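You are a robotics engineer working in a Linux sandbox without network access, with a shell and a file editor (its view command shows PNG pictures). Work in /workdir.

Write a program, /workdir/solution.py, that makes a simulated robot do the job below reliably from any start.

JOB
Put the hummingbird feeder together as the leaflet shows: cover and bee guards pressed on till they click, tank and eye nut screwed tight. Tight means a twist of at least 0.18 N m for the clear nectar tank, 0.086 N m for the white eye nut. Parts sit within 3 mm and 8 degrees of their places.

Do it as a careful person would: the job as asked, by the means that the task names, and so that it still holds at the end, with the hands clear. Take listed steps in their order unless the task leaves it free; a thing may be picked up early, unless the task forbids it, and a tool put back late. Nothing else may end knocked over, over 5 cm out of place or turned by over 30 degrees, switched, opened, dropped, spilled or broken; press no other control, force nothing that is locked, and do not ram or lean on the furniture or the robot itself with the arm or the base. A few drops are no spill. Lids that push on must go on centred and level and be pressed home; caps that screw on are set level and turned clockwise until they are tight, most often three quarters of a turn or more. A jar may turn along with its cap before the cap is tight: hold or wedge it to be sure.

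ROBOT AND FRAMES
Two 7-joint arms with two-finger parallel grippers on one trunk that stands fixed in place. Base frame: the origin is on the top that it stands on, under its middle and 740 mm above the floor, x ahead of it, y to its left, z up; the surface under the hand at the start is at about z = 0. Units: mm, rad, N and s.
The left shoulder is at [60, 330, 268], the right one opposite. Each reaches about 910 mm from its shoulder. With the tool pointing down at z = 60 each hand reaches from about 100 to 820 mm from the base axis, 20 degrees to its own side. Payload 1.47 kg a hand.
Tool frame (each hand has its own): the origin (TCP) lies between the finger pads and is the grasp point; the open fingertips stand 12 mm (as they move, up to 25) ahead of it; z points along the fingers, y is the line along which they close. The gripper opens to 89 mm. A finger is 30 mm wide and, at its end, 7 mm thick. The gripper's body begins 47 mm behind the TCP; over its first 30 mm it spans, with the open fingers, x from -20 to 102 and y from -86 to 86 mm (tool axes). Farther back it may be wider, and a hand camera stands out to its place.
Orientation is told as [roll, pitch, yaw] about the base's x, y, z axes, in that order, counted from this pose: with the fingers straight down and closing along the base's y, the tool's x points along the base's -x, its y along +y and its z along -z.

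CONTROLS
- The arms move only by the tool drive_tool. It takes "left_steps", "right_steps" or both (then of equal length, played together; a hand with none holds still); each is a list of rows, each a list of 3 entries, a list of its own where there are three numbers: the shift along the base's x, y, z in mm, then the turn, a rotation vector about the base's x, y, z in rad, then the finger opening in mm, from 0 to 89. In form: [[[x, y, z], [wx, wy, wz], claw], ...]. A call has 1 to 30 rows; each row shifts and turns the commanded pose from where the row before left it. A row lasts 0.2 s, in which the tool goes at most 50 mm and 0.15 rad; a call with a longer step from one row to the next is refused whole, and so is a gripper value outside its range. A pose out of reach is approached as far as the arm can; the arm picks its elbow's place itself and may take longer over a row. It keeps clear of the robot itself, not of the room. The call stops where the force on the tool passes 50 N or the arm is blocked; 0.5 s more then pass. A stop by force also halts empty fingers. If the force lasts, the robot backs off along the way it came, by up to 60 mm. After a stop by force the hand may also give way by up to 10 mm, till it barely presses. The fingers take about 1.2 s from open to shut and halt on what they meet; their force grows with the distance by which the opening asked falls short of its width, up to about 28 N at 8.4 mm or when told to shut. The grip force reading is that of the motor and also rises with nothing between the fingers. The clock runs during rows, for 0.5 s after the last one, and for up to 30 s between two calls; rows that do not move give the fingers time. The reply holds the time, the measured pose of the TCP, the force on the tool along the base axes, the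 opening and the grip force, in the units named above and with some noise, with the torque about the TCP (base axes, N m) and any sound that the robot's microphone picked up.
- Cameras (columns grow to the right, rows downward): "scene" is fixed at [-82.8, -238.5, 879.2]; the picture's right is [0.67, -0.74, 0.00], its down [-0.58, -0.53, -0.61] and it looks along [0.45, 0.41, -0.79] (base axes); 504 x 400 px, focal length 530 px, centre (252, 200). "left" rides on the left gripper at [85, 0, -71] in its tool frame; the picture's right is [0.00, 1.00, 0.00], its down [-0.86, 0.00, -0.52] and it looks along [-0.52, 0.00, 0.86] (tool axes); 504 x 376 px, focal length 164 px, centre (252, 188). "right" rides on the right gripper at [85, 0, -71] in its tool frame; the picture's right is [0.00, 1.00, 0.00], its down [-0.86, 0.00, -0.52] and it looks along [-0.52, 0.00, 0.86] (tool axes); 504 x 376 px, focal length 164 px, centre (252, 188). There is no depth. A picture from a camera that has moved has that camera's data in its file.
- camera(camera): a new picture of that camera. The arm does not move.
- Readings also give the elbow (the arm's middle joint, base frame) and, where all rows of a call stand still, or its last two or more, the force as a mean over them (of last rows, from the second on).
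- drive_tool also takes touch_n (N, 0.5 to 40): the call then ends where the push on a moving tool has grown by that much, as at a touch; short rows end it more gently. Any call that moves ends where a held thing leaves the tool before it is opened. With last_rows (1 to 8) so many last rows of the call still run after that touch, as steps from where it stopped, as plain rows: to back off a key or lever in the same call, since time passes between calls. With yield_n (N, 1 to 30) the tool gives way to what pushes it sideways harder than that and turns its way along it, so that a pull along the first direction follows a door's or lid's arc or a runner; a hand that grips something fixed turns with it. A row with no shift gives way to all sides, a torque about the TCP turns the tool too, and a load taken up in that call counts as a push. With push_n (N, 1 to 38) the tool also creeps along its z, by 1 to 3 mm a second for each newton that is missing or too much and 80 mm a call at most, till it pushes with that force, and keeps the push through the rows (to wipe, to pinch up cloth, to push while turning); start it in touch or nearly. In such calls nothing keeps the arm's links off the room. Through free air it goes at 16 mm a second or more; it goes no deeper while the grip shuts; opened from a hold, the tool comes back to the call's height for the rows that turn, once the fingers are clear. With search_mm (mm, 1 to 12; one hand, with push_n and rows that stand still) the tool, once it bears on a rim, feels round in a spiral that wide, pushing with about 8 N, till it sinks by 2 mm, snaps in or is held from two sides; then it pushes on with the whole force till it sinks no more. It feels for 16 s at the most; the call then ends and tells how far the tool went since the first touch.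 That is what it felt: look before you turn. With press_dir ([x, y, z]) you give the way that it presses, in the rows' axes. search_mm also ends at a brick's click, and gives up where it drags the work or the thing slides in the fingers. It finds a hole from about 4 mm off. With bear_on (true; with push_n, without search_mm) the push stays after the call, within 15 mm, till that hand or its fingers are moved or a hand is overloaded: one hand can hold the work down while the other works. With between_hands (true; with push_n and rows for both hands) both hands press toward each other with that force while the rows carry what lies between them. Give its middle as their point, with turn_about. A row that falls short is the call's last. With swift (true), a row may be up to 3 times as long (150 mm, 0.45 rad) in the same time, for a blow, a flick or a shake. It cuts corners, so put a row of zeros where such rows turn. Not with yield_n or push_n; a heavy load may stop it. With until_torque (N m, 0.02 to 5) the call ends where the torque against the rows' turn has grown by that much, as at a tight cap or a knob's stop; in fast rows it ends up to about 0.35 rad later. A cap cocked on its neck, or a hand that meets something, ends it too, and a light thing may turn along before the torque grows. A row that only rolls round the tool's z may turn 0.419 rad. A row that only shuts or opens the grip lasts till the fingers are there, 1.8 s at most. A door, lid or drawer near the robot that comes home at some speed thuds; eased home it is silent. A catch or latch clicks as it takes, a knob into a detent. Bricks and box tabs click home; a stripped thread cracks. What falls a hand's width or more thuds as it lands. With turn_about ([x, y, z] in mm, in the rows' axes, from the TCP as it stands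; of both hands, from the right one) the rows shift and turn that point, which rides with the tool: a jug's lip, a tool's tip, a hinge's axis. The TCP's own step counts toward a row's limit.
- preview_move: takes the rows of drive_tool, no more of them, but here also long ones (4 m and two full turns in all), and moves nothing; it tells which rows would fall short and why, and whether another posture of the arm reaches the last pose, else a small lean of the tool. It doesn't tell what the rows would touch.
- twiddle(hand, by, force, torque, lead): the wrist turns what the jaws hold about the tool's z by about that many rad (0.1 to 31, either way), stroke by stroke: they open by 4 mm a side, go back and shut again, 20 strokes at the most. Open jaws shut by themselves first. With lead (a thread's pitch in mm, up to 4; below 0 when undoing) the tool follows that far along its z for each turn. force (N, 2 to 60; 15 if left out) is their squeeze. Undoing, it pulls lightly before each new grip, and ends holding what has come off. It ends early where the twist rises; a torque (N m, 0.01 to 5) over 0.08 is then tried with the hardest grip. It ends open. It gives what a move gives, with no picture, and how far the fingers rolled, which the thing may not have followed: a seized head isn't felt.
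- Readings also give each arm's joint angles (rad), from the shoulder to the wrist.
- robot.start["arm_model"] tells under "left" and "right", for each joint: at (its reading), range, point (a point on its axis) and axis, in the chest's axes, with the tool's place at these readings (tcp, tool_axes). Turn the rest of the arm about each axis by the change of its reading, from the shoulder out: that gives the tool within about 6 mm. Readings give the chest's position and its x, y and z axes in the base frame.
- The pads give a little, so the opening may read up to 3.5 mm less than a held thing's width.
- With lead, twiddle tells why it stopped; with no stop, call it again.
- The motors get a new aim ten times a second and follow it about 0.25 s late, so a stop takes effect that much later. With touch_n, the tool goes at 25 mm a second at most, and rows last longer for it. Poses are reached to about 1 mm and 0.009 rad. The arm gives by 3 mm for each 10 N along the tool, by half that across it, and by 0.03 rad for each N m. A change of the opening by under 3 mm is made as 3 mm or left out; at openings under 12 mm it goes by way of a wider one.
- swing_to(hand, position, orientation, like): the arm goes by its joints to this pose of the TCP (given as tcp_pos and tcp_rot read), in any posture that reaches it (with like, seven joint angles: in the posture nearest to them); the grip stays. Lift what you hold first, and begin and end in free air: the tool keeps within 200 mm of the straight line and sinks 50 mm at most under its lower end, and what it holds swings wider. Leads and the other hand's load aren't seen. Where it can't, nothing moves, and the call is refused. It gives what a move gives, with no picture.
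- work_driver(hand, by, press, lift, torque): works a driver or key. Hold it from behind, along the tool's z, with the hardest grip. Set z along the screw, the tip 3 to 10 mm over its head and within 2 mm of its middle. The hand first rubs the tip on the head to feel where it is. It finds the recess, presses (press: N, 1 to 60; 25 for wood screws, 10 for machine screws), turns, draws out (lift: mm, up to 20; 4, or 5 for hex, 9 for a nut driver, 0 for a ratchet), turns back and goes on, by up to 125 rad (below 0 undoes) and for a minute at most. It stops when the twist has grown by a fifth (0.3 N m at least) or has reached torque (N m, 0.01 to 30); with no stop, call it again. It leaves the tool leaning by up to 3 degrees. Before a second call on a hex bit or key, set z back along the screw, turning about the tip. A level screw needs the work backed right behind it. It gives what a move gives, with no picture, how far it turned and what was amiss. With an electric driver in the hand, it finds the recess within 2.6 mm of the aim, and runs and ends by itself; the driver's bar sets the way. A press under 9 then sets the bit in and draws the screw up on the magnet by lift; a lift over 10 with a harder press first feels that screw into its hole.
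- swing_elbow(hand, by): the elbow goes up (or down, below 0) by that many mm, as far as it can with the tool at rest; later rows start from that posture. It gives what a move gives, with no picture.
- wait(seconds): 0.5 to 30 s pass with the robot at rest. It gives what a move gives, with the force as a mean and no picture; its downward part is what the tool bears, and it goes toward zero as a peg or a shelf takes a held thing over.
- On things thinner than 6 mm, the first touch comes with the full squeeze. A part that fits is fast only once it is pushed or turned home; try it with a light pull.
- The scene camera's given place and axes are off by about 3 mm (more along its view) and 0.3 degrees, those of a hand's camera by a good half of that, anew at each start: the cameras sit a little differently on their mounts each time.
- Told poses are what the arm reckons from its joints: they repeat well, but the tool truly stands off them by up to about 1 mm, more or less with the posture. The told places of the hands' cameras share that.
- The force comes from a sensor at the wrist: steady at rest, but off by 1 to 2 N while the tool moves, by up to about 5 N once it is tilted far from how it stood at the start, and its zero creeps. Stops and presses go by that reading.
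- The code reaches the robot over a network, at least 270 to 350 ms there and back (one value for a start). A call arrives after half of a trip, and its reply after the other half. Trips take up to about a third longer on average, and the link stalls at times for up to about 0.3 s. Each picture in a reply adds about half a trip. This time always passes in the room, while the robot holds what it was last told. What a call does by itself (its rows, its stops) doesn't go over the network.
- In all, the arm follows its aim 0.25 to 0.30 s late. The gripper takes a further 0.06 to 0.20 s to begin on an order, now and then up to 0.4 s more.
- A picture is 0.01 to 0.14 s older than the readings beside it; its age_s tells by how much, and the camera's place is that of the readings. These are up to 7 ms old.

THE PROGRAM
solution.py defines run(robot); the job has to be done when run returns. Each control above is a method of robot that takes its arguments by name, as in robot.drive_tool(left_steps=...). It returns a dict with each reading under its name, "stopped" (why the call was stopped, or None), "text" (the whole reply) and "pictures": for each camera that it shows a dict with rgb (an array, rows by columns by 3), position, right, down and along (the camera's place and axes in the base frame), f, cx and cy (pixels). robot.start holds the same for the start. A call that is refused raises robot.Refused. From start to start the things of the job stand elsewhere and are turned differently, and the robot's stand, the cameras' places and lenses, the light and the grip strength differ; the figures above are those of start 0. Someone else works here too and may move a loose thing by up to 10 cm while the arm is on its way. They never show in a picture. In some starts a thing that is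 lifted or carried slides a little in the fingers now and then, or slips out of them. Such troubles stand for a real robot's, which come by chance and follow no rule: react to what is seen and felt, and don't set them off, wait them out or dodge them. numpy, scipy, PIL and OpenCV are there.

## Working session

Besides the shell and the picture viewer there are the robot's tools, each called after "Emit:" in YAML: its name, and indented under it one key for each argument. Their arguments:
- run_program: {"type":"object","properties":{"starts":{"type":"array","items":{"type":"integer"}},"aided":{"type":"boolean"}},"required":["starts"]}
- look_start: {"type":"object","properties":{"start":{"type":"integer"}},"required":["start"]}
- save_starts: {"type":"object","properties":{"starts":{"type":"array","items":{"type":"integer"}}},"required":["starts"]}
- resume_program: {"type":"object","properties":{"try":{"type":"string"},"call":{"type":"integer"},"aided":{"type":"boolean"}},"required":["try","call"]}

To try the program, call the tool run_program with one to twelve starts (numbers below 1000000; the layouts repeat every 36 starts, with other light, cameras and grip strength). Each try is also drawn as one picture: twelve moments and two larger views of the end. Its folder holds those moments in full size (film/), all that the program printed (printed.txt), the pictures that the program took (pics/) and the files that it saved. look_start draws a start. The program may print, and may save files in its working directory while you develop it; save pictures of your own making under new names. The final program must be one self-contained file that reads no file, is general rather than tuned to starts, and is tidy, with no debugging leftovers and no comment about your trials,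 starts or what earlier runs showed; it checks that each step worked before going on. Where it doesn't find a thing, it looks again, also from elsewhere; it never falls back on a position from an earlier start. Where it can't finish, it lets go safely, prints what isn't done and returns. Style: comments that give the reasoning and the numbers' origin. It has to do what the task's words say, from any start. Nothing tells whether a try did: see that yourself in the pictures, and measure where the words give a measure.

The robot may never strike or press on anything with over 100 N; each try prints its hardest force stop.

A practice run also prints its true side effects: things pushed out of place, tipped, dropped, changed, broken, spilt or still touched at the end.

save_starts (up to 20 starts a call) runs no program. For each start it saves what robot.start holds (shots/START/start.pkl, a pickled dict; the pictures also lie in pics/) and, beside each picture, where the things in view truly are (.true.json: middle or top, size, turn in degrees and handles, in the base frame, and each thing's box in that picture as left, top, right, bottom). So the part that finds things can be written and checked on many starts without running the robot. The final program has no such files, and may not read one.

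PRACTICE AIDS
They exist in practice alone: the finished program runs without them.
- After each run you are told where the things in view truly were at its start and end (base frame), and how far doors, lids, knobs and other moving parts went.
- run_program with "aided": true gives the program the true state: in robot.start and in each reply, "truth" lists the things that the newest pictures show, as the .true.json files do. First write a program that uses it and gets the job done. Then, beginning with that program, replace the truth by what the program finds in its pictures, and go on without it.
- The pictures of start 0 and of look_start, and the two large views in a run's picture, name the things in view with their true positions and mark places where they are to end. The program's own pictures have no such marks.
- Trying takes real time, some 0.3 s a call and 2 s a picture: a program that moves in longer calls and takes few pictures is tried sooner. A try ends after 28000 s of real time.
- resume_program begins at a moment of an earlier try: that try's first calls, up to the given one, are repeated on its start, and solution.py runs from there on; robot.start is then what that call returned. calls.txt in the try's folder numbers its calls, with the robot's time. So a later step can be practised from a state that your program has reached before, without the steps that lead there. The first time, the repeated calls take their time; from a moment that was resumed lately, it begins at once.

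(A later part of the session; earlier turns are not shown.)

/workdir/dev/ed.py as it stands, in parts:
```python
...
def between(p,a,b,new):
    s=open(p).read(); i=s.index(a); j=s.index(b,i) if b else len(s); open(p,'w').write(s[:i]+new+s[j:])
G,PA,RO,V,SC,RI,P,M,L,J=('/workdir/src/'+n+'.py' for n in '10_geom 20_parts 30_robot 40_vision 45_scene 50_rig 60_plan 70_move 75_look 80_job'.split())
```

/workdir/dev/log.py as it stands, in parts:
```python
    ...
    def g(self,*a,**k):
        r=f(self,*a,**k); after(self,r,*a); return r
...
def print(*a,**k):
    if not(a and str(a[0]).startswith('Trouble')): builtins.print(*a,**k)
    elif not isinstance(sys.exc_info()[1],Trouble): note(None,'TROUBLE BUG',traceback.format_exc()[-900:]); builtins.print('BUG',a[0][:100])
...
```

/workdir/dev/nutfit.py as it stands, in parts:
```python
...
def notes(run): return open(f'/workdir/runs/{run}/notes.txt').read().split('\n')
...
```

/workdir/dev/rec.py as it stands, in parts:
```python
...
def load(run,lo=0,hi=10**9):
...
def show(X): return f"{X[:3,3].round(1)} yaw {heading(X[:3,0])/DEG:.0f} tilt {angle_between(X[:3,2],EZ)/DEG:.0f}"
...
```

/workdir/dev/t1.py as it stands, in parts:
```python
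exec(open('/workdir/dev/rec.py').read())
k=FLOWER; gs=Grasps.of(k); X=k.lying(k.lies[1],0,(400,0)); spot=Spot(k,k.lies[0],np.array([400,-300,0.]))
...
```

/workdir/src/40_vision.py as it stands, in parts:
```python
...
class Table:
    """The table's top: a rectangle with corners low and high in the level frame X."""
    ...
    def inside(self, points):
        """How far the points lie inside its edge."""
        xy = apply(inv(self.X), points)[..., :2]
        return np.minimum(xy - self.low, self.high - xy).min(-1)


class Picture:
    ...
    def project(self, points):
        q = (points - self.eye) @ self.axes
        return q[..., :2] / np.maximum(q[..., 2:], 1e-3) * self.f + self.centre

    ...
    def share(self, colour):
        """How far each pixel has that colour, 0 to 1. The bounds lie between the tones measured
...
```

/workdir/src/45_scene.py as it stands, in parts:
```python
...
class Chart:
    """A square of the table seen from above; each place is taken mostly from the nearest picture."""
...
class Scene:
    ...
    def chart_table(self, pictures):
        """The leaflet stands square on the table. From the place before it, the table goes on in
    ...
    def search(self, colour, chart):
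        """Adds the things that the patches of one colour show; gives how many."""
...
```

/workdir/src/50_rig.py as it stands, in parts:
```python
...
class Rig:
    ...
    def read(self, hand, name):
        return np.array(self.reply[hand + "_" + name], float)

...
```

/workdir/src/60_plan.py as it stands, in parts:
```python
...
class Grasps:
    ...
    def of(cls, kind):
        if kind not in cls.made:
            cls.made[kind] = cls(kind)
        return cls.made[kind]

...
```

```bash
cd /workdir && cat > /tmp/t.py <<'EOF'
exec(open('/workdir/dev/rec.py').read())
w,P=load('034_start8',0,45); S=w.scene; pics=list(P.values()); print(show(S.leaflet),list(P))
S.chart_table(pics); print(show(S.table.X),S.table.low,S.table.high)
ch=Chart(pics,S.leaflet,S.table.X[:3,3],1000,4.0)
im=np.stack([ch.of(lambda p:np.ascontiguousarray(p.rgb[...,k])) for k in (2,1,0)],-1); g=ch.of(lambda p:p.share('table'))
ins=S.table.inside(ch.places); im[np.abs(ins)<3]=(0,0,255)
cv2.imwrite('v/a.png',np.concatenate([im,np.repeat(g[...,None]*255,3,2)],1).clip(0,255).astype(np.uint8)[::-1])
EOF
python3 /tmp/t.py
```

```text
[468.9 -16.    0.7] yaw 2 tilt 0 [11, 14, 17, 20, 23, 26, 30, 33, 36, 39, 42, 45]
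[219.1 -26.7   0.9] yaw 2 tilt 0 [-756. -528.] [480. 360.]
```

View /workdir/v/a.png

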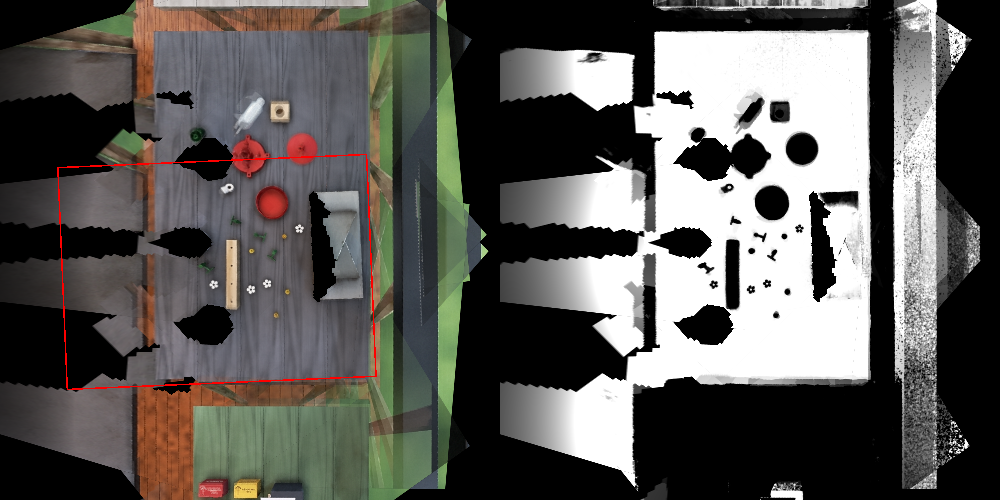

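```bash
cd /workdir && cat > /tmp/e.py <<'EOF'
exec(open('dev/ed.py').read())
between(SC,'            low, high = np.full(2, -250.0)','            self.table = Table(X, low, high)','''            # Parts and the arms' feet can cover two thirds of a short row, and half of a long one.
            low, high = np.array([-350.0, -250]), np.array([450.0, 250])
            for k, least in ((1, 0.15), (0, 0.33)):
                band = (xy[..., 1 - k] > low[1 - k]) & (xy[..., 1 - k] < high[1 - k])
                rows = np.round(xy[..., k][band] / 12).astype(int) + 150
                share = np.bincount(rows, grey[band], 301) / (np.bincount(rows, None, 301) + 1)
                bare = np.nonzero(share < least)[0] - 150
                low[k], high[k] = 12 * (bare[bare < 0].max() + 1), 12 * (bare[bare >= 0].min() - 1)
''')
EOF
cat dev/ed.py | head -20; python3 /tmp/e.py; sed -n 60,80p src/45_scene.py; cat > dev/tab.py <<'EOF'
exec(open('/workdir/dev/rec.py').read())
import re
for d in sorted(sum((glob.glob(f'/workdir/runs/{a}*') for a in sys.argv[1:]),[])):
    try: n=int(re.search(r'#(\d+) \d+s survey',open(d+'/notes.txt').read()).group(1))
    except Exception: continue
    w,P=load(d.split('/')[-1],0,min(n,52)); S=w.scene; S.chart_table(list(P.values())[:12]); print(d.split('/')[-1],S.table.low-(250,0),S.table.high-(250,0),S.table.high-S.table.low,flush=True)
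EOF
python3 dev/tab.py 031 032 033 034
```

```text
def sub(p,old,new,cnt=1):
    s=open(p).read(); assert old in s,(p,old); open(p,'w').write(s.replace(old,new,cnt))
def between(p,a,b,new):
    s=open(p).read(); i=s.index(a); j=s.index(b,i) if b else len(s); open(p,'w').write(s[:i]+new+s[j:])
G,PA,RO,V,SC,RI,P,M,L,J=('/workdir/src/'+n+'.py' for n in '10_geom 20_parts 30_robot 40_vision 45_scene 50_rig 60_plan 70_move 75_look 80_job'.split())
        each direction till there is a row with hardly any grey in it."""
        X = pose(TABLE_MIDDLE) if self.leaflet is None else self.leaflet @ pose((-250, 0, 0))
        for _ in range(2):      # the second time the pictures know which grey is the table's
            chart = Chart(pictures, self.leaflet, X[:3, 3], 1200, 10.0)
            grey = chart.of(lambda p: p.share("table")) > 0.6
            xy = apply(inv(X), chart.places)[..., :2]
            # Parts and the arms' feet can cover two thirds of a short row, and half of a long one.
            low, high = np.array([-350.0, -250]), np.array([450.0, 250])
            for k, least in ((1, 0.15), (0, 0.33)):
                band = (xy[..., 1 - k] > low[1 - k]) & (xy[..., 1 - k] < high[1 - k])
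                rows = np.round(xy[..., k][band] / 12).astype(int) + 150
                share = np.bincount(rows, grey[band], 301) / (np.bincount(rows, None, 301) + 1)
                bare = np.nonzero(share < least)[0] - 150
                low[k], high[k] = 12 * (bare[bare < 0].max() + 1), 12 * (bare[bare >= 0].min() - 1)
            self.table = Table(X, low, high)
            for picture in pictures:
                picture.table = self.table
                picture.cache = {key: image for key, image in picture.cache.items() if key[0] == "open"}

    def on_table(self, place, margin):
        """Whether a place is that far from the table's edge and from the leaflet."""
031_start1 [-646. -624.] [206. 768.] [ 852. 1392.]
031_start10 [-646. -624.] [ 50. 600.] [ 696. 1224.]
031_start11 [-610. -612.] [230. 792.] [ 840. 1404.]
031_start12 [-610. -564.] [230. 828.] [ 840. 1392.]
031_start14 [-646. -564.] [230. 804.] [ 876. 1368.]
031_start17 [-646. -552.] [194. 864.] [ 840. 1416.]
031_start6 [-634. -612.] [218. 816.] [ 852. 1428.]
031_start7 [-646. -636.] [218. 768.] [ 864. 1404.]
033_start12 [-610. -564.] [230. 828.] [ 840. 1392.]
033_start14 [-646. -564.] [230. 804.] [ 876. 1368.]
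033_start15 [-622. -708.] [230. 696.] [ 852. 1404.]
033_start17 [-646. -540.] [194. 864.] [ 840. 1404.]
033_start18 [-634. -636.] [206. 756.] [ 840. 1392.]
033_start20 [-658. -672.] [206. 756.] [ 864. 1428.]
033_start33 [-634. -624.] [218. 780.] [ 852. 1404.]
033_start6 [-634. -612.] [218. 816.] [ 852. 1428.]
034_start13 [-634. -636.] [230. 768.] [ 864. 1404.]
034_start16 [-646. -636.] [194. 756.] [ 840. 1392.]
034_start19 [-634. -636.] [254. 792.] [ 888. 1428.]
034_start2 [-634. -648.] [206. 744.] [ 840. 1392.]
034_start21 [-598. -600.] [254. 816.] [ 852. 1416.]
034_start4 [-622. -648.] [218. 756.] [ 840. 1404.]
034_start8 [-634. -528.] [230. 876.] [ 864. 1404.]
034_start9 [-634. -756.] [218. 636.] [ 852. 1392.]
```

```bash
cd /workdir && grep -v "inspect\|held\|plan" runs/034_start19/notes.txt | sed -n 3,62p | cut -c1-170
```

```text
#67 163s SLIP
#76 175s ===== cover try 2
#95 196s mount right [ 0.53  0.46  0.05  0.53 -1.12 -0.79] 0.85 5 [275.7 127.9  -0. ] yaw 0.4 tilt 0.1
#120 233s touch cover [-0.02  1.31  1.28]
#121 235s press 15 [ 0.4  0.4 -0.3] [-1.9 -4.2 14.2] []
#122 238s press 22 [ 0.8  1.1 -1.3] [-3.2 -5.9 21.1] ['snap']
#129 244s feeder covered basin [276.5 128.2  16.6] yaw -39.7 tilt 0.0 0.94
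#129 245s ===== perch try 1
#146 261s feeder covered basin [276.6 127.9  16.4] yaw -39.8 tilt 0.1 0.96
#149 267s touch perch [-0.69  0.31  0.17]
#156 273s feeder covered basin [276.6 127.9  16.4] yaw -39.8 tilt 0.0 0.89
#156 274s seated perch [0.11 0.23 0.63] 2.74 0.99 0.63
#156 274s ===== perch try 1
#172 289s feeder covered basin [276.5 127.9  16.3] yaw -39.7 tilt 0.0 0.86
#179 299s touch perch [ 0.72  0.5  -0.01]
#185 305s feeder covered basin [277.7 128.7  16.3] yaw -39.8 tilt 0.0 0.87
#185 305s seated perch [0.96 0.36 3.18] 4.35 0.94 0.64
#185 305s ===== perch try 1
#202 323s feeder covered basin [277.5 128.5  16.2] yaw -39.8 tilt 0.1 0.95
#209 333s touch perch [-0.12 -0.    0.15]
#215 339s feeder covered basin [277.3 128.   16.5] yaw -39.0 tilt 0.1 0.92
#215 339s seated perch [-1.06  0.39  3.78] 4.53 0.91 0.72
#215 339s ===== perch try 1
#239 365s feeder covered basin [277.3 127.8  16.6] yaw -39.1 tilt 0.1 0.95
#243 371s touch perch [ 0.51  0.39 12.06]
#246 391s after search [-8.89 -2.51  1.66]
#253 398s feeder covered basin [274.7 133.   16.6] yaw -42.6 tilt 0.1 0.70
#253 407s seated perch [1.46 2.42 4.73] 12.76 0.36 0.16
#253 407s TROUBLE the perch is not in its seat
#258 425s ===== perch try 2
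#288 483s ===== perch try 3
#311 528s ===== perch try 4
#331 550s feeder covered basin [274.6 133.6  16.7] yaw -40.5 tilt 0.1 0.71
#335 556s touch perch [-0.13  1.01  0.69]
#342 563s feeder covered basin [273.9 132.9  16.3] yaw -41.4 tilt 0.1 0.71
#342 566s seated perch [ 1.34  0.22 -1.09] 2.41 0.23 0.35
#342 566s ===== flower try 1
#357 586s TROUBLE the grip on the flower failed
#357 586s ===== flower try 2
#397 680s ===== flower try 3
#414 700s feeder covered basin [274.  133.   16.3] yaw -41.7 tilt 0.1 0.71
#416 713s touch flower [ 0.45  1.07 19.17]
#419 747s after search [ 3.25 -0.93 15.17]
#420 749s pull -0.10
#426 756s feeder covered basin [273.9 140.9  16.5] yaw -40.2 tilt 0.0 0.71
#431 773s touch flower [ 0.44  0.95 19.17]
#434 785s after search [-0.46 -3.25 13.87]
#435 787s pull -0.20
#441 794s feeder covered basin [276.5 146.4  16.5] yaw -41.2 tilt 0.0 0.72
#443 810s touch flower [ 0.21  0.37 18.87]
#446 843s after search [ 2.21 -2.53 14.27]
#447 845s pull -0.20
#459 861s ===== flower try 4
#478 878s feeder covered basin [279.4 153.3  16.4] yaw -40.3 tilt 0.0 0.67
#481 893s touch flower [ 0.53  0.32 18.92]
#484 904s after search [ 4.43 -2.18 11.82]
#485 905s pull 0.50
#491 912s feeder covered basin [283.7 158.5  16.1] yaw -41.6 tilt 0.1 0.65
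#494 925s touch flower [ 0.04  0.64 19.12]
#497 938s after search [ 3.04 -2.46 11.62]
```

```bash
cd /workdir && cat dev/l.sh; dev/l.sh 034_start19 140 253 190 | grep -v " pre \| cam \|held\|inspect\|swi " | cut -c1-200
```

```text
#!/bin/sh
# dev/l.sh RUN from to : log lines
awk -v a=$2 -v b=$3 '{n=$1; sub("#","",n); if (n+0>=a && n+0<=b) print}' /workdir/runs/$1/log.txt | sed 's/would fall short//; s/left hand/L/g; s/right hand/R/g' | cut -c1-${4:-200}
140 dri r 1  p [330.6, -2.4, 37.8] r [ 0.01 -0.36 -1.97] F [-0.2, -0.2, -0.3] Tz 0.0 op 13.3 sw 14 q7 0.024 
141 dri r 2  p [330.1, -2.2, 59.7] r [ 0.01 -0.35 -1.97] F [0.2, -0.3, -0.5] Tz -0.02 op 13.3 sw 13 q7 0.005 
143 dri r 8  p [222.5, 62.3, 103.2] r [ 0.   -0.   -2.26] F [-0.2, -0.2, -0.3] Tz 0.0 op 13.3 sw 2 q7 0.344 
145 dri r 2  p [276.5, 129.4, 103.5] r [-0.01  0.   -2.26] F [0.1, -0.5, 0.3] Tz 0.0 op 12.9 sw 12 q7 0.45 
#146 261s feeder covered basin [276.6 127.9  16.4] yaw -39.8 tilt 0.1 0.96
148 dri r 4  p [324.5, 185.6, 75.5] r [ 0.01  0.   -2.26] F [0.0, -0.4, -0.4] Tz -0.01 op 12.9 sw 18 q7 0.476 
149 dri r 20 {'touch_n': 7} p [324.0, 185.9, 55.8] r [ 0.    0.   -2.26] F [-0.2, -1.1, 2.1] Tz 0.0 op 12.9 sw 18 q7 0.489 ['stopped in row 17 (R): touch']
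#149 267s touch perch [-0.69  0.31  0.17]
150 dri r 1  p [324.4, 184.9, 54.7] r [ 0.01  0.   -2.26] F [0.0, -0.3, -0.2] Tz -0.01 op 24.7 sw 18 q7 0.489 
151 dri r 2  p [324.6, 185.2, 72.2] r [ 0.01  0.   -2.26] F [0.0, -0.1, -0.2] Tz -0.01 op 24.7 sw 18 q7 0.476 
153 dri r 7  p [222.3, 62.4, 101.2] r [ 0.    0.   -2.27] F [0.0, -0.3, -0.5] Tz -0.01 op 88.9 sw 3 q7 0.36 
155 dri r 2  p [276.2, 128.1, 102.3] r [ 0.01 -0.   -2.26] F [0.1, -0.2, -0.2] Tz 0.0 op 88.9 sw 12 q7 0.459 
#156 273s feeder covered basin [276.6 127.9  16.4] yaw -39.8 tilt 0.0 0.89
#156 274s seated perch [0.11 0.23 0.63] 2.74 0.99 0.63
#156 274s ===== perch try 1
#156 274s plan perch [433.1 180.7  12. ] yaw -142.3 tilt 20.5 right Seat cost 1.10 w 13.0 lean 21>0 to [229.  70.  28.]
158 dri r 4  p [333.3, 103.9, 77.7] r [-0.01  0.36 -2.48] F [-0.2, 0.1, 0.0] Tz -0.02 op 88.9 sw 5 q7 0.963 
160 dri r 2  p [402.0, 156.3, 77.0] r [ 0.    0.35 -2.48] F [-0.2, -0.2, -0.3] Tz 0.01 op 88.9 sw 9 q7 0.834 
#161 278s plan perch [432.9 180.8  11.9] yaw -142.3 tilt 20.4 right Seat cost 1.09 w 13.0 lean 20>0 to [229.  70.  28.]
162 dri r 1  p [402.2, 155.8, 76.8] r [ 0.    0.36 -2.48] F [0.1, 0.0, -0.5] Tz 0.0 op 25.1 sw 9 q7 0.84 
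163 dri r 1  p [420.4, 171.3, 53.0] r [ 0.    0.36 -2.48] F [-0.1, -0.1, -0.8] Tz -0.01 op 25.1 sw 10 q7 0.845 
165 dri r 5 {'touch_n': 5} p [425.0, 174.8, 38.0] r [ 0.    0.36 -2.48] F [0.5, -0.5, 0.0] Tz 0.03 op 25.1 sw 10 q7 0.86 
166 dri r 1  p [425.0, 174.8, 38.0] r [ 0.    0.36 -2.48] F [0.1, -0.1, -0.2] Tz 0.0 op 12.9 sw 10 q7 0.86 
167 dri r 2  p [425.3, 175.4, 59.2] r [ 0.    0.36 -2.48] F [0.0, -0.2, -0.2] Tz 0.0 op 12.9 sw 10 q7 0.822 
169 dri r 13  p [221.5, 63.0, 104.8] r [ 0.    0.01 -2.27] F [0.0, -0.5, -0.1] Tz -0.01 op 12.9 sw 2 q7 0.353 
171 dri r 2  p [277.8, 127.6, 103.3] r [-0.   -0.01 -2.26] F [-0.3, -0.3, -0.3] Tz -0.01 op 12.9 sw 12 q7 0.44 
#172 289s feeder covered basin [276.5 127.9  16.3] yaw -39.7 tilt 0.0 0.86
174 dri r 4  p [227.3, 70.3, 74.9] r [ 0.    0.   -2.27] F [-0.4, -0.5, -0.2] Tz -0.01 op 12.9 sw 7 q7 0.44 
175 dri r 1  p [229.1, 69.9, 75.2] r [ 0.    0.   -2.27] F [-0.5, -0.3, -0.4] Tz 0.0 op 12.9 sw 7 q7 0.435 
176 dri r 1  p [229.0, 69.9, 75.2] r [ 0.    0.   -2.27] F [0.1, -0.2, -0.3] Tz 0.0 op 12.9 sw 7 q7 0.435 
177 dri r 1  p [227.6, 70.3, 75.1] r [ 0.    0.   -2.26] F [-0.1, -0.3, -0.4] Tz -0.01 op 12.9 sw 7 q7 0.429 
178 dri r 1  p [229.1, 70.1, 75.1] r [ 0.    0.   -2.27] F [0.0, -0.2, -0.3] Tz -0.01 op 12.9 sw 7 q7 0.435 
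179 dri r 20 {'touch_n': 7} p [229.2, 70.6, 55.9] r [ 0.    0.   -2.27] F [-0.1, -0.4, 1.2] Tz 0.0 op 12.9 sw 8 q7 0.483 ['stopped in row 16 (R): touch']
#179 299s touch perch [ 0.72  0.5  -0.01]
180 dri r 1  p [229.2, 70.5, 55.8] r [ 0.    0.   -2.27] F [0.1, -0.2, -0.4] Tz 0.0 op 24.7 sw 8 q7 0.483 
181 dri r 2  p [228.7, 70.2, 72.5] r [ 0.    0.   -2.27] F [0.5, 0.1, 0.0] Tz -0.01 op 24.7 sw 7 q7 0.443 
182 dri r 2  p [221.9, 62.0, 101.6] r [-0.   -0.   -2.27] F [0.0, 0.0, -0.5] Tz 0.0 op 88.9 sw 3 q7 0.347 
184 dri r 2  p [277.2, 128.2, 102.6] r [ 0.01  0.   -2.26] F [-0.3, -0.1, 0.0] Tz -0.01 op 88.9 sw 12 q7 0.461 
#185 305s feeder covered basin [277.7 128.7  16.3] yaw -39.8 tilt 0.0 0.87
#185 305s seated perch [0.96 0.36 3.18] 4.35 0.94 0.64
#185 305s ===== perch try 1
#185 305s plan perch [178.7 -16.1  11.7] yaw -91.3 tilt 19.8 right Seat cost 1.51 w 13.0 lean 12>8 to [335.  81.  28.]
187 dri r 11  p [236.7, -107.0, 79.0] r [-0.01  0.22 -1.59] F [0.0, -0.3, -0.2] Tz 0.01 op 88.9 sw -11 q7 -1.22 
190 dri r 3  p [178.7, -46.0, 80.8] r [-0.01  0.22 -1.59] F [0.4, -0.3, -0.4] Tz 0.01 op 88.9 sw -14 q7 -0.955 
#191 311s plan perch [179.2 -15.9  11.7] yaw -89.6 tilt 19.3 right Seat cost 1.45 w 13.0 lean 12>8 to [335.  81.  28.]
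192 dri r 1  p [178.7, -46.1, 80.7] r [-0.01  0.22 -1.59] F [0.2, -0.2, -0.2] Tz 0.0 op 24.7 sw -14 q7 -0.955 
193 dri r 1  p [179.0, -26.1, 55.7] r [-0.    0.2  -1.57] F [0.2, 0.1, -0.2] Tz 0.0 op 24.7 sw -8 q7 -0.929 
195 dri r 4 {'touch_n': 5} p [179.9, -23.1, 41.9] r [ 0.01  0.21 -1.56] F [-0.1, -0.7, -0.2] Tz 0.0 op 24.7 sw -5 q7 -0.941 
196 dri r 1  p [179.9, -23.1, 42.0] r [ 0.01  0.21 -1.56] F [0.0, -0.3, 0.1] Tz 0.0 op 13.3 sw -5 q7 -0.941 
197 dri r 3  p [179.2, -23.6, 64.6] r [-0.    0.2  -1.57] F [0.1, -0.4, -0.5] Tz 0.0 op 13.3 sw -9 q7 -0.913 
199 dri r 10  p [335.1, 81.6, 104.9] r [-0.01 -0.13 -0.69] F [-0.2, -0.1, -0.4] Tz -0.01 op 13.3 sw 13 q7 -1.108 
201 dri r 2  p [269.2, 135.6, 107.2] r [ 0.   -0.13 -0.7 ] F [-0.1, -0.3, -0.1] Tz -0.01 op 13.3 sw 16 q7 -0.913 
#202 323s feeder covered basin [277.5 128.5  16.2] yaw -39.8 tilt 0.1 0.95
204 dri r 4  p [331.9, 82.6, 77.9] r [-0.   -0.13 -0.69] F [0.0, -0.6, -0.2] Tz 0.0 op 13.3 sw 14 q7 -1.051 
205 dri r 1  p [333.6, 82.0, 77.8] r [ 0.   -0.13 -0.69] F [-0.2, -0.4, -0.2] Tz 0.01 op 13.3 sw 14 q7 -1.054 
206 dri r 1  p [331.9, 82.5, 77.9] r [ 0.   -0.13 -0.69] F [-0.1, -0.1, -0.1] Tz 0.0 op 13.3 sw 14 q7 -1.051 
207 dri r 1  p [333.3, 83.1, 78.0] r [ 0.   -0.13 -0.69] F [0.0, 0.0, -0.4] Tz -0.01 op 13.3 sw 14 q7 -1.051 
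208 dri r 1  p [331.9, 82.1, 77.7] r [ 0.01 -0.14 -0.69] F [0.0, -0.4, -0.4] Tz 0.01 op 13.3 sw 14 q7 -1.037 
209 dri r 20 {'touch_n': 7} p [332.5, 82.5, 59.1] r [ 0.   -0.14 -0.69] F [-0.3, -0.1, 1.1] Tz -0.01 op 13.3 sw 15 q7 -1.004 ['stopped in row 17 (R): touch']
#209 333s touch perch [-0.12 -0.    0.15]
210 dri r 1  p [332.5, 82.4, 59.0] r [ 0.   -0.14 -0.69] F [0.1, -0.1, -0.1] Tz 0.0 op 24.7 sw 15 q7 -1.004 
211 dri r 1  p [330.6, 83.5, 73.0] r [ 0.01 -0.14 -0.69] F [0.4, -0.3, -0.1] Tz 0.0 op 24.7 sw 14 q7 -1.025 
212 dri r 2  p [333.5, 80.3, 100.8] r [ 0.   -0.14 -0.69] F [-0.3, -0.2, -0.4] Tz 0.01 op 88.9 sw 13 q7 -1.087 
214 dri r 2  p [269.9, 135.6, 101.7] r [ 0.   -0.14 -0.7 ] F [0.4, 0.1, 0.0] Tz -0.01 op 88.9 sw 16 q7 -0.906 
#215 339s feeder covered basin [277.3 128.   16.5] yaw -39.0 tilt 0.1 0.92
#215 339s seated perch [-1.06  0.39  3.78] 4.53 0.91 0.72
#215 339s ===== perch try 1
#215 339s plan perch [ 442.4 -318.2   11.9] yaw 37.8 tilt 20.3 right Seat cost 1.00 w 13.0 lean 20>0 to [219. 175.  28.]
217 dri r 20  p [405.9, -345.3, 77.1] r [ 0.01 -0.35 -2.48] F [-0.1, -0.1, -0.4] Tz -0.01 op 88.9 sw 1 q7 -0.414 
220 dri r 3  p [473.2, -293.2, 77.3] r [ 0.01 -0.36 -2.48] F [0.0, -0.4, -0.3] Tz -0.03 op 88.9 sw 3 q7 -0.319 
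#221 346s plan perch [ 442.  -320.3   11.7] yaw 37.9 tilt 19.7 right Seat cost 0.99 w 13.0 lean 20>0 to [219. 175.  28.]
222 dri r 1  p [473.7, -294.1, 77.0] r [ 0.01 -0.36 -2.48] F [-0.3, -0.4, -0.3] Tz -0.01 op 24.7 sw 3 q7 -0.321 
223 dri r 1  p [454.0, -310.7, 54.4] r [-0.   -0.34 -2.49] F [-0.2, -0.4, -0.3] Tz -0.02 op 24.7 sw 3 q7 -0.337 
225 dri r 1  p [453.5, -312.4, 53.0] r [-0.01 -0.34 -2.48] F [-0.2, -0.2, -0.1] Tz -0.01 op 24.7 sw 3 q7 -0.349 
226 dri r 1  p [454.8, -310.9, 54.0] r [-0.01 -0.34 -2.48] F [0.1, -0.4, -0.2] Tz -0.03 op 24.7 sw 3 q7 -0.353 
227 dri r 1  p [453.9, -310.9, 53.9] r [-0.   -0.35 -2.48] F [0.0, -0.4, -0.3] Tz -0.02 op 24.7 sw 3 q7 -0.339 
228 dri r 1  p [454.3, -312.0, 53.9] r [-0.01 -0.34 -2.48] F [-0.2, -0.5, -0.2] Tz -0.02 op 24.7 sw 3 q7 -0.349 
229 dri r 5 {'touch_n': 5} p [448.8, -314.9, 36.7] r [-0.   -0.34 -2.49] F [0.1, -0.3, -0.3] Tz -0.01 op 24.7 sw 3 q7 -0.326 
230 dri r 1  p [449.3, -315.5, 38.2] r [-0.01 -0.34 -2.48] F [-0.6, -0.1, -0.2] Tz 0.01 op 24.7 sw 3 q7 -0.346 
231 dri r 1  p [449.6, -314.2, 36.8] r [-0.   -0.34 -2.48] F [-0.4, -0.2, -0.3] Tz 0.0 op 24.7 sw 3 q7 -0.33 
232 dri r 1  p [449.6, -314.8, 37.9] r [-0.01 -0.34 -2.48] F [-0.1, -0.3, -0.2] Tz -0.02 op 24.7 sw 3 q7 -0.339 
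233 dri r 1  p [449.7, -315.1, 38.1] r [-0.01 -0.35 -2.48] F [-0.5, -0.5, -0.2] Tz -0.01 op 13.3 sw 3 q7 -0.337 
234 dri r 2  p [449.9, -313.6, 59.1] r [-0.01 -0.34 -2.48] F [0.1, -0.2, -0.2] Tz -0.02 op 13.3 sw 3 q7 -0.354 
236 dri r 18  p [342.0, 74.6, 103.6] r [ 0.01  0.   -0.68] F [-0.2, -0.5, -0.5] Tz -0.01 op 13.3 sw 11 q7 -1.309 
238 dri r 2  p [279.1, 127.4, 104.1] r [ 0.   -0.   -0.68] F [0.0, -0.4, -0.2] Tz -0.01 op 13.3 sw 13 q7 -1.105 
#239 365s feeder covered basin [277.3 127.8  16.6] yaw -39.1 tilt 0.1 0.95
241 dri r 4  p [217.9, 175.6, 74.5] r [-0.    0.   -0.68] F [-0.1, -0.2, -0.2] Tz 0.0 op 13.3 sw 18 q7 -0.911 
242 dri r 1  p [219.6, 175.0, 74.8] r [-0.    0.   -0.68] F [-0.2, -0.7, -0.2] Tz -0.01 op 13.3 sw 18 q7 -0.915 
243 dri r 20 {'touch_n': 7} p [219.7, 175.4, 68.0] r [-0.    0.   -0.68] F [-0.5, -0.2, 0.9] Tz -0.01 op 13.3 sw 18 q7 -0.908 ['stopped in row 10 (R): touch']
#243 371s touch perch [ 0.51  0.39 12.06]
244 dri r 3 {'push_n': 9, 'search_mm': 3} p [212.0, 171.5, 63.8] r [ 0.    0.01 -0.68] F [0.5, -0.9, 2.9] Tz -0.02 op 12.9 sw 17 q7 -0.888 ['the right tool went since the first touch: [-7.7,
245 dri r 1  p [212.5, 171.6, 68.0] r [ 0.    0.01 -0.68] F [0.5, -0.5, 3.0] Tz 0.0 op 12.9 sw 17 q7 -0.895 
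246 dri r 15 {'touch_n': 7} p [210.3, 172.5, 57.6] r [ 0.    0.01 -0.68] F [-0.2, -0.2, 2.5] Tz -0.01 op 12.9 sw 18 q7 -0.885 ['stopped in row 11 (R): touch']
#246 391s after search [-8.89 -2.51  1.66]
247 dri r 1  p [210.8, 171.5, 56.5] r [ 0.    0.01 -0.68] F [0.0, -0.5, -0.2] Tz -0.01 op 24.7 sw 18 q7 -0.885 
248 dri r 2  p [210.9, 171.4, 73.3] r [ 0.    0.01 -0.68] F [-0.4, -0.1, -0.2] Tz -0.01 op 24.7 sw 17 q7 -0.904 
250 dri r 7  p [344.4, 73.8, 102.3] r [ 0.    0.01 -0.68] F [-0.5, -0.2, -0.2] Tz -0.01 op 88.9 sw 12 q7 -1.314 
252 dri r 2  p [277.0, 127.1, 101.4] r [ 0.    0.01 -0.68] F [-0.1, 0.0, -0.4] Tz 0.0 op 88.9 sw 14 q7 -1.112 
#253 398s feeder covered basin [274.7 133.   16.6] yaw -42.6 tilt 0.1 0.70
#253 407s seated perch [1.46 2.42 4.73] 12.76 0.36 0.16
#253 407s TROUBLE the perch is not in its seat
```

```bash
cd /workdir && cat > /tmp/t.py <<'EOF'
exec(open('/workdir/dev/rec.py').read())
run=sys.argv[1]; c=np.array(eval(sys.argv[2]),float); R=float(sys.argv[3]); calls=list(map(int,sys.argv[4:]))
w,P=load(run,min(calls)-6,max(calls)); tiles=[]
for n in calls:
    n=max(k for k in P if k<=n); p=P[n]; uv=p.project(c); d=(c-p.eye)@p.axes[:,2]; s=170/(R/d*p.f)
    im=cv2.warpAffine(p.rgb,np.array([[s,0,170-s*uv[0]],[0,s,170-s*uv[1]]]),(340,340),flags=cv2.INTER_CUBIC); im=(np.clip(im/255,0,1)**.7*255).astype(np.uint8)[...,::-1].copy()
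    cv2.putText(im,str(n),(4,16),0,.55,(0,255,255),2); tiles.append(im)
while len(tiles)%4 and len(tiles)>4: tiles.append(0*im)
cv2.imwrite('v/a.png',np.concatenate([np.concatenate(tiles[i:i+4],1) for i in range(0,len(tiles),4)]))
EOF
cp /tmp/t.py dev/crop.py; python3 dev/crop.py 034_start19 "(276,128,25)" 125 156 172 185 202 215 239 253 342
```

```text
(no output)
```

View /workdir/v/a.png

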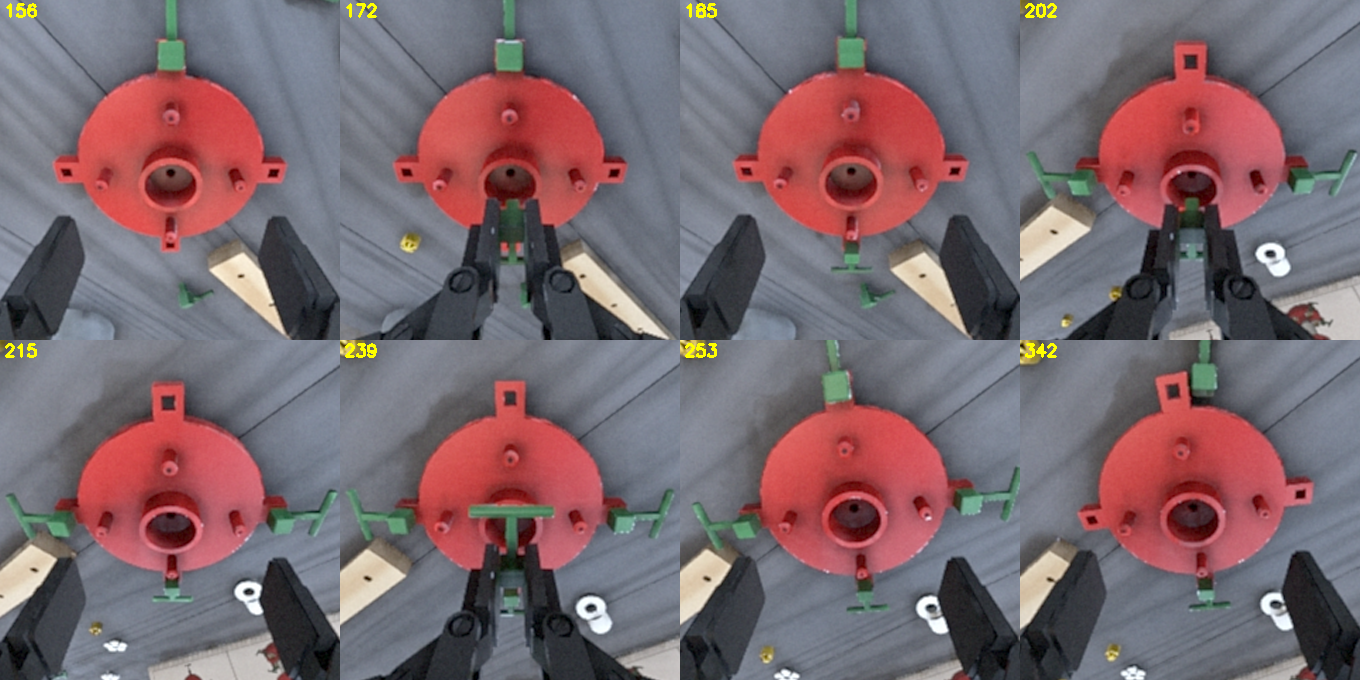

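```bash
cd /workdir && grep "feeder\|touch\|after search\|seated\|=====\|TROUBLE" runs/034_start2/notes.txt | sed -n 5,72p | cut -c1-120 | sed 's/covered basin //; s/ tilt [0-9.]*//; s/ [0-9]*s / /' | paste - - | cut -c1-200; python3 dev/crop.py 034_start2 "(485,250,25)" 135 257 374 403 446 476 527 590 1016
```

```text
#115 feeder [475.5 252.9  15.7] yaw 119.8 0.94	#118 touch perch [ 0.93 -0.34  0.1 ]
#125 feeder [475.4 252.6  15.9] yaw 120.2 0.94	#125 seated perch [-0.4  -0.39 -3.53] 3.20 1.00 0.55
#125 ===== perch try 1	#144 feeder [475.5 252.3  15.7] yaw 120.2 0.95
#151 touch perch [ 0.13  0.7  -0.39]	#159 feeder [474.8 252.4  16. ] yaw 119.5 0.93
#159 seated perch [-0.11  0.19  0.86] 5.42 1.00 0.56	#159 ===== perch try 1
#189 ===== perch try 2	#208 feeder [474.8 252.5  15.5] yaw 119.5 0.92
#215 touch perch [0.91 0.61 0.3 ]	#221 feeder [476.  253.8  15.7] yaw 120.2 0.95
#221 seated perch [-0.31 -0.08  0.73] 3.26 0.99 0.62	#221 ===== perch try 1
#243 feeder [475.9 254.3  15.9] yaw 120.0 0.94	#250 touch perch [ 0.63  0.16 -0.02]
#257 feeder [475.4 254.7  15.5] yaw 119.9 0.90	#257 seated perch [ 0.82  0.35 -3.19] 2.19 1.00 0.44
#257 ===== flower try 1	#277 feeder [475.6 254.4  15.8] yaw 119.9 0.95
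#283 touch flower [ 0.07 -0.08  0.65]	#289 feeder [475.7 254.2  15.9] yaw 119.8 0.92
#289 seated flower [ 0.05 -0.    0.32] 0.84 0.88 0.70	#289 ===== flower try 1
#309 feeder [475.6 254.2  15.7] yaw 119.9 0.94	#312 touch flower [ 0.7  -0.63 16.53]
#313 after search [ 4.   -1.53 -0.07]	#321 feeder [480.3 253.8  15.8] yaw 117.0 0.91
#321 seated flower [-0.38 -0.31 -0.4 ] 3.34 0.92 0.76	#321 ===== flower try 1
#339 feeder [480.1 253.8  15.6] yaw 117.0 0.93	#341 touch flower [ 0.29 -0.43 -0.13]
#348 feeder [480.5 253.7  15.7] yaw 117.0 0.93	#348 seated flower [ 0.16 -0.04 -0.63] 1.50 0.92 0.73
#348 ===== flower try 1	#365 feeder [480.7 253.8  16. ] yaw 117.2 0.92
#368 touch flower [ 0.04 -0.05  0.11]	#374 feeder [481.  253.6  15.4] yaw 117.3 0.93
#374 seated flower [-0.42  0.03 -0.75] 0.32 0.98 0.72	#374 ===== bee guard try 1
#390 feeder [480.6 253.5  15.8] yaw 117.2 0.90	#396 touch bee guard [ 1.21 -0.44  4.82]
#397 after search [ 0.81 -0.74 -0.18]	#403 feeder [481.4 252.9  15.8] yaw 117.5 0.93
#403 seated bee guard [-0.02  0.05 -0.55] 0.53 0.95 0.79	#403 ===== bee guard try 1
#424 feeder [481.5 252.7  16.2] yaw 117.5 0.89	#426 touch bee guard [-0.22 -0.02  5.29]
#427 after search [ 0.18 -3.92  1.19]	#446 feeder [482.  249.2  16. ] yaw 116.1 0.85
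#446 seated bee guard [-0.22  0.38  0.64] 4.29 0.99 0.75	#446 ===== bee guard try 1
#476 ===== bee guard try 2	#495 feeder [481.9 249.1  16.2] yaw 116.0 0.89
#498 touch bee guard [ 0.6  -0.03 11.43]	#501 after search [-1.1  -3.73  8.93]
#508 feeder [488.6 245.8  16.4] yaw 116.4 0.81	#514 touch bee guard [ 0.21  0.39 11.31]
#517 after search [-1.59 -2.61 10.91]	#527 ===== bee guard try 3
#545 feeder [494.6 243.9  15.9] yaw 121.4 0.78	#549 touch bee guard [ 0.53  0.38 13.32]
#552 after search [-1.97 -3.02 12.92]	#557 feeder [497.  244.4  16.2] yaw 126.7 0.81
#560 touch bee guard [ 0.64  0.07 12.92]	#563 after search [-2.46 -3.93 12.52]
```

View /workdir/v/a.png

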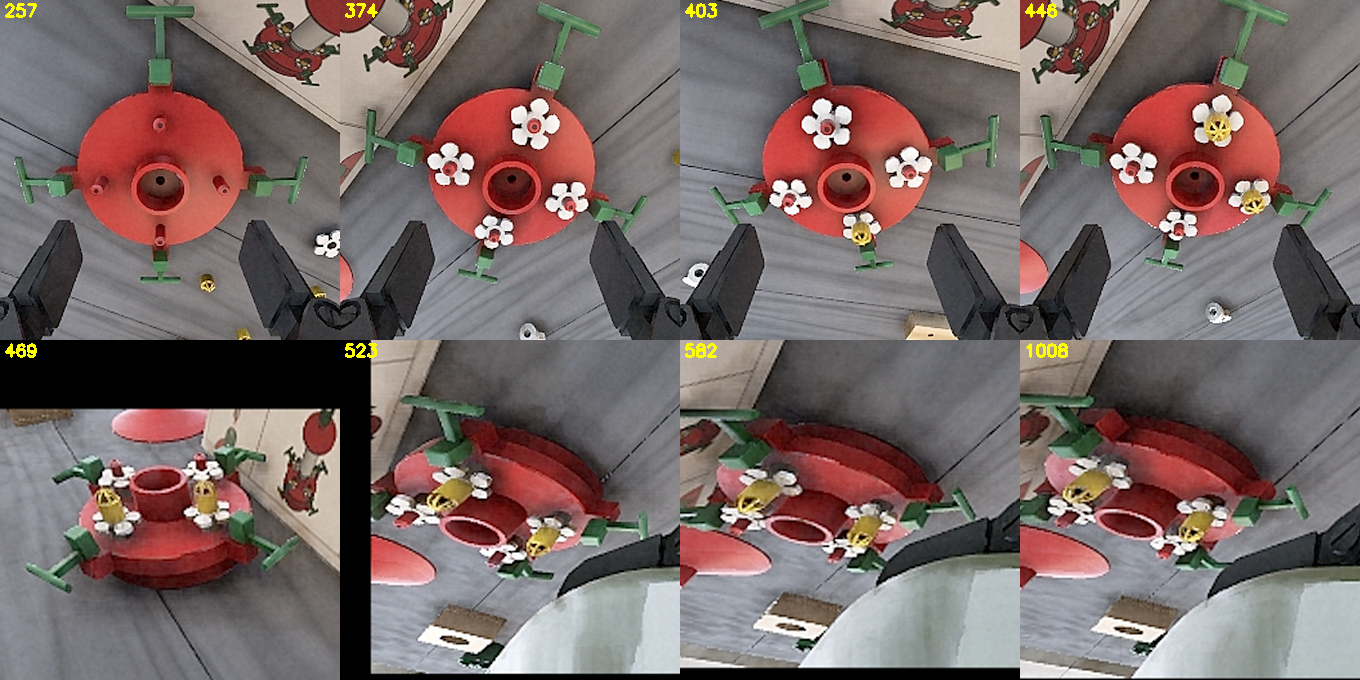

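```bash
cd /workdir && awk '{n=$1; sub("#","",n); if (n+0>=446 && n+0<=600) print}' runs/034_start2/notes.txt | grep "plan\|inspect\|held" | cut -c1-190; python3 dev/crop.py 034_start2 "(440,-40,8)" 22 480 482 484 531 533 535 594 596; cp v/a.png v/b.png
```

```text
#446 723s plan bee guard [325.6  33.2   8. ] yaw 25.4 tilt 90.0 left Spot cost 4.35 w 16.0 lean 7>42 to [384.  36.   5.]
#451 730s inspect bee guard True [325.9  32.6   8. ] yaw -71.7 tilt 90.4 (0.82, 0.75, 2) 19
#451 734s plan bee guard [325.9  32.6   8. ] yaw -71.7 tilt 90.4 left Spot cost 4.35 w 16.0 lean 0>58 to [458.  16.   4.]
#469 754s held bee guard [-3.89 -0.04  8.51] [ 0.05  3.22 -1.55] moved 4.57 found 0.20 0.81
#476 766s plan bee guard [458.4  16.7  -0.1] yaw -119.9 tilt 28.6 left Seat cost 2.42 w 16.0 lean 21>8 to [523. 269.  39.]
#483 775s inspect bee guard True [453.4   2.9   4.9] yaw -117.0 tilt 37.9 (0.76, 0.94, 2) 19
#483 775s plan bee guard [453.4   2.9   4.9] yaw -117.0 tilt 37.9 left Seat cost 1.62 w 16.0 lean 30>8 to [462. 290.  39.]
#495 792s held bee guard [-5.06  0.29  2.54] [-0.23 10.2  -0.04] moved 2.56 found 0.26 0.84
#508 867s held bee guard [-3.02  0.42 -0.57] [-0.15  5.36  0.37] moved 3.50 found 0.20 0.88
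#523 943s held bee guard [-3.01 -0.26  2.55] [-0.14  3.2  -0.05] moved 0.77 found 0.79 0.83
#527 951s plan bee guard [420.3 -39.9   2.9] yaw 135.2 tilt 0.1 left Seat cost 0.87 w 16.0 lean 0>0 to [468. 287.  39.]
#532 956s inspect bee guard True [420.7 -40.    5.4] yaw 134.0 tilt 0.7 (0.86, 1.0, 2) 19
#532 957s plan bee guard [420.7 -40.    5.4] yaw 134.0 tilt 0.7 left Seat cost 0.87 w 16.0 lean 1>0 to [468. 287.  39.]
#545 975s held bee guard [-2.28  0.49  3.14] [ 0.17 -4.02 -0.24] moved 0.95 found 0.72 0.86
#557 1054s held bee guard [-2.41  0.24  2.67] [-0.25 -0.85  0.36] moved 0.39 found 0.83 0.86
#568 1123s held bee guard [-3.52 -0.27  3.51] [-0.07 -3.97 -0.22] moved 0.73 found 0.80 0.88
#582 1205s held bee guard [-2.37 -0.21  1.92] [-0.14 -2.04 -0.18] moved 0.70 found 0.87 0.96
#590 1216s plan bee guard [440.4 -60.6   4.3] yaw 135.0 tilt 0.1 left Seat cost 0.86 w 16.0 lean 0>0 to [472. 278.  39.]
#594 1220s inspect bee guard True [439.4 -59.8   5.7] yaw 137.3 tilt 0.4 (0.83, 1.0, 2) 19
#594 1222s plan bee guard [439.4 -59.8   5.7] yaw 137.3 tilt 0.4 left Seat cost 0.86 w 16.0 lean 0>0 to [472. 278.  39.]
```

View /workdir/v/b.png

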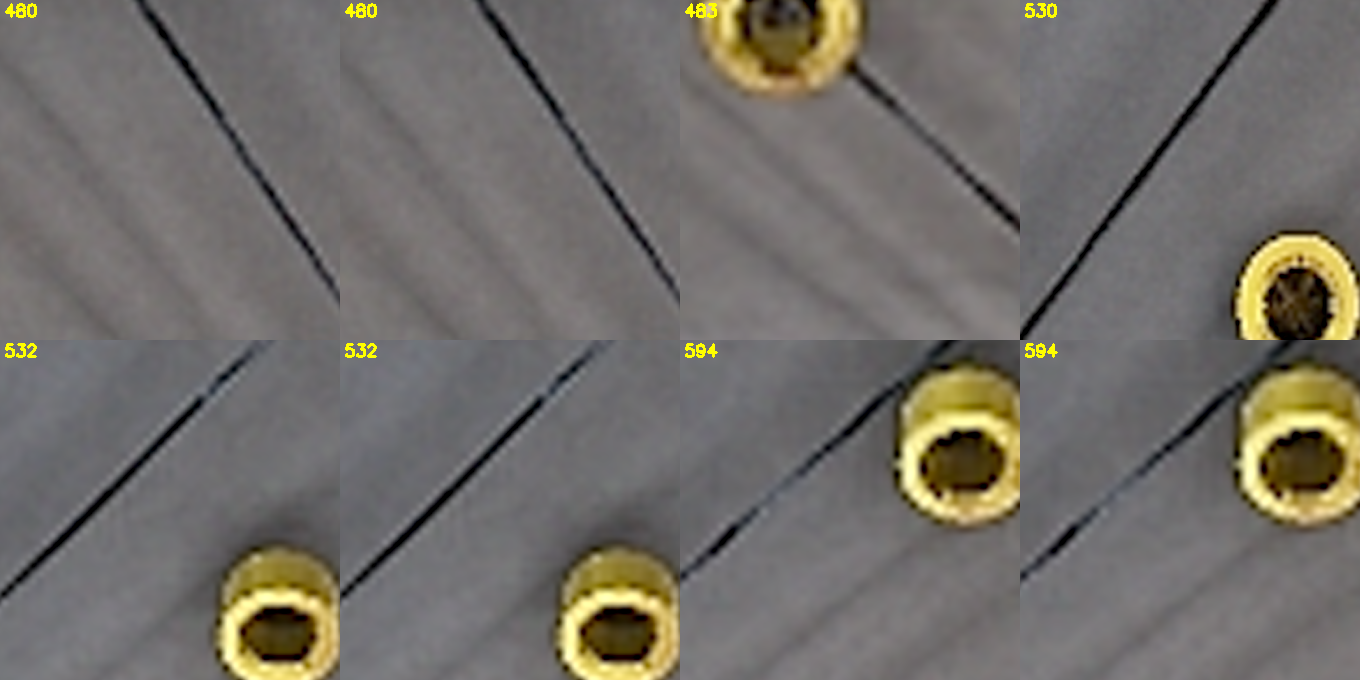

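```bash
cd /workdir && awk '{n=$1; sub("#","",n); if (n+0>=490 && n+0<=1000) print}' runs/034_start4/notes.txt | grep "inspect\|touch\|feeder\|TROUB" | cut -c1-130 | sed 's/covered basin //; s/bee guard//; s/ [0-9]*s / /' | paste - - | cut -c1-200 | head -30; python3 dev/crop.py 034_start2 "(326,33,8)" 16 449 451; cp v/a.png v/b.png;  python3 dev/crop.py 034_start4 "(275,220,25)" 170 497 650 773 915 945 1060 1105 1170; python3 -c "
import cv2,numpy as np
a,b=cv2.imread('/workdir/v/a.png'),cv2.imread('/workdir/v/b.png'); cv2.imwrite('/workdir/v/a.png',np.concatenate([a,np.concatenate([b,0*b],1)]))"
```

```text
#497 feeder [259.6 161.3  16.2] yaw 175.8 tilt 0.1 0.86	#502 inspect  True [ 363.2 -149.7    8. ] yaw 111.8 tilt 89.4 (0.84, 0.8, 2) 19
#528 inspect  True [468.8  20.1   4.5] yaw -11.7 tilt 3.4 (0.75, 0.96, 2) 19	#543 feeder [259.6 161.2  16.5] yaw 175.9 tilt 0.1 0.85
#548 touch  [ 0.35  0.2  12.46]	#558 feeder [260.7 166.3  15.6] yaw 175.3 tilt 0.2 0.24
#558 feeder again [263.1 169.6  16.5] yaw 175.3 tilt 0.2 0.83	#563 touch  [ 0.13  0.48 12.06]
#573 feeder [266.3 177.   16.7] yaw 175.5 tilt 0.2 0.83	#575 touch  [ 0.65  0.63 11.56]
#594 inspect  True [440.3  19.9   5.8] yaw 4.4 tilt 0.1 (0.89, 0.99, 2) 19	#605 feeder [266.3 179.9  16.1] yaw 176.0 tilt 0.1 0.13
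#605 feeder again [271.7 187.6  16.5] yaw 172.1 tilt 0.1 0.88	#607 touch  [ 0.32  0.6  13.28]
#617 feeder [270.1 186.7  16.7] yaw 170.8 tilt 0.0 0.11	#617 feeder again [275.9 198.4  16.7] yaw 171.9 tilt 0.1 0.84
#622 touch  [-0.29  0.11 12.58]	#632 feeder [276.4 203.6  16.2] yaw 170.8 tilt 0.0 0.21
#632 feeder again [278.7 208.2  16.6] yaw 172.3 tilt 0.1 0.86	#635 touch  [ 0.25 -0.11 12.48]
#654 inspect  True [380.6   0.    5.5] yaw -135.0 tilt 0.2 (0.89, 1.0, 2) 19	#667 feeder [280.1 206.   16.3] yaw 172.2 tilt 0.0 0.09
#667 feeder again [278.7 219.5  16. ] yaw 174.4 tilt 0.2 0.84	#669 touch  [-0.42  0.28 12.96]
#679 feeder [279.3 222.6  16.8] yaw 175.2 tilt 0.1 0.15	#679 feeder again [282.9 228.3  16.2] yaw 174.2 tilt 0.3 0.86
#683 touch  [ 0.7  -0.16 12.86]	#693 feeder [283.7 231.4  16.4] yaw 175.1 tilt 0.0 0.15
#693 feeder again [287.3 236.7  16.3] yaw 173.2 tilt 0.3 0.90	#699 touch  [-0.61  0.25 12.46]
#720 inspect  True [440.9  59.7   5.7] yaw 41.8 tilt 0.5 (0.88, 1.0, 2) 19	#731 feeder [290.  243.4  16.5] yaw 173.9 tilt 0.3 0.82
#735 touch  [-0.    0.14 13.7 ]	#744 feeder [292.6 249.   16.1] yaw 171.1 tilt 0.2 0.82
#747 touch  [ 0.33  0.18 13.3 ]	#757 feeder [292.7 254.   12.8] yaw 170.1 tilt 0.1 0.15
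#757 feeder again [295.8 259.4  16.1] yaw 170.6 tilt 0.3 0.87	#760 touch  [ 0.47  0.34 13.3 ]
#777 inspect  True [380.6  -0.2   5.4] yaw -135.9 tilt 0.1 (0.88, 0.96, 2) 19	#789 TROUBLE the  has slipped out
#799 inspect  True [349.4  71.3   8. ] yaw 9.9 tilt 90.1 (0.78, 0.7, 2) 19	#828 inspect  True [386.7   6.2   8. ] yaw -120.7 tilt 89.7 (0.86, 0.95, 2) 19
#858 inspect rain hat True [417.7 295.7   0.3] yaw 1.6 tilt 0.3 (0.93, 0.95, 2) 19	#882 inspect  True [385.9   6.9   0.1] yaw 11.0 tilt 0.8 (0.84, 0.99, 2) 19
#894 feeder [289.2 262.7  16. ] yaw 165.5 tilt 0.1 0.84	#897 touch  [ 0.13 -0.32  1.51]
#915 feeder [289.4 263.5  16.2] yaw 165.3 tilt 0.1 0.92	#920 inspect  True [ 137.8 -135.7    0. ] yaw 8.3 tilt 0.2 (0.88, 1.0, 2) 19
#932 feeder [289.6 263.8  16.1] yaw 165.3 tilt 0.1 0.96	#934 touch  [ 0.38 -0.59  6.22]
#945 feeder [288.2 264.9  16.1] yaw 170.5 tilt 0.2 0.89	#952 inspect tank True [670.9 536.5  26.3] yaw 166.3 tilt 89.0 (0.87, 0.95, 2) 19
```

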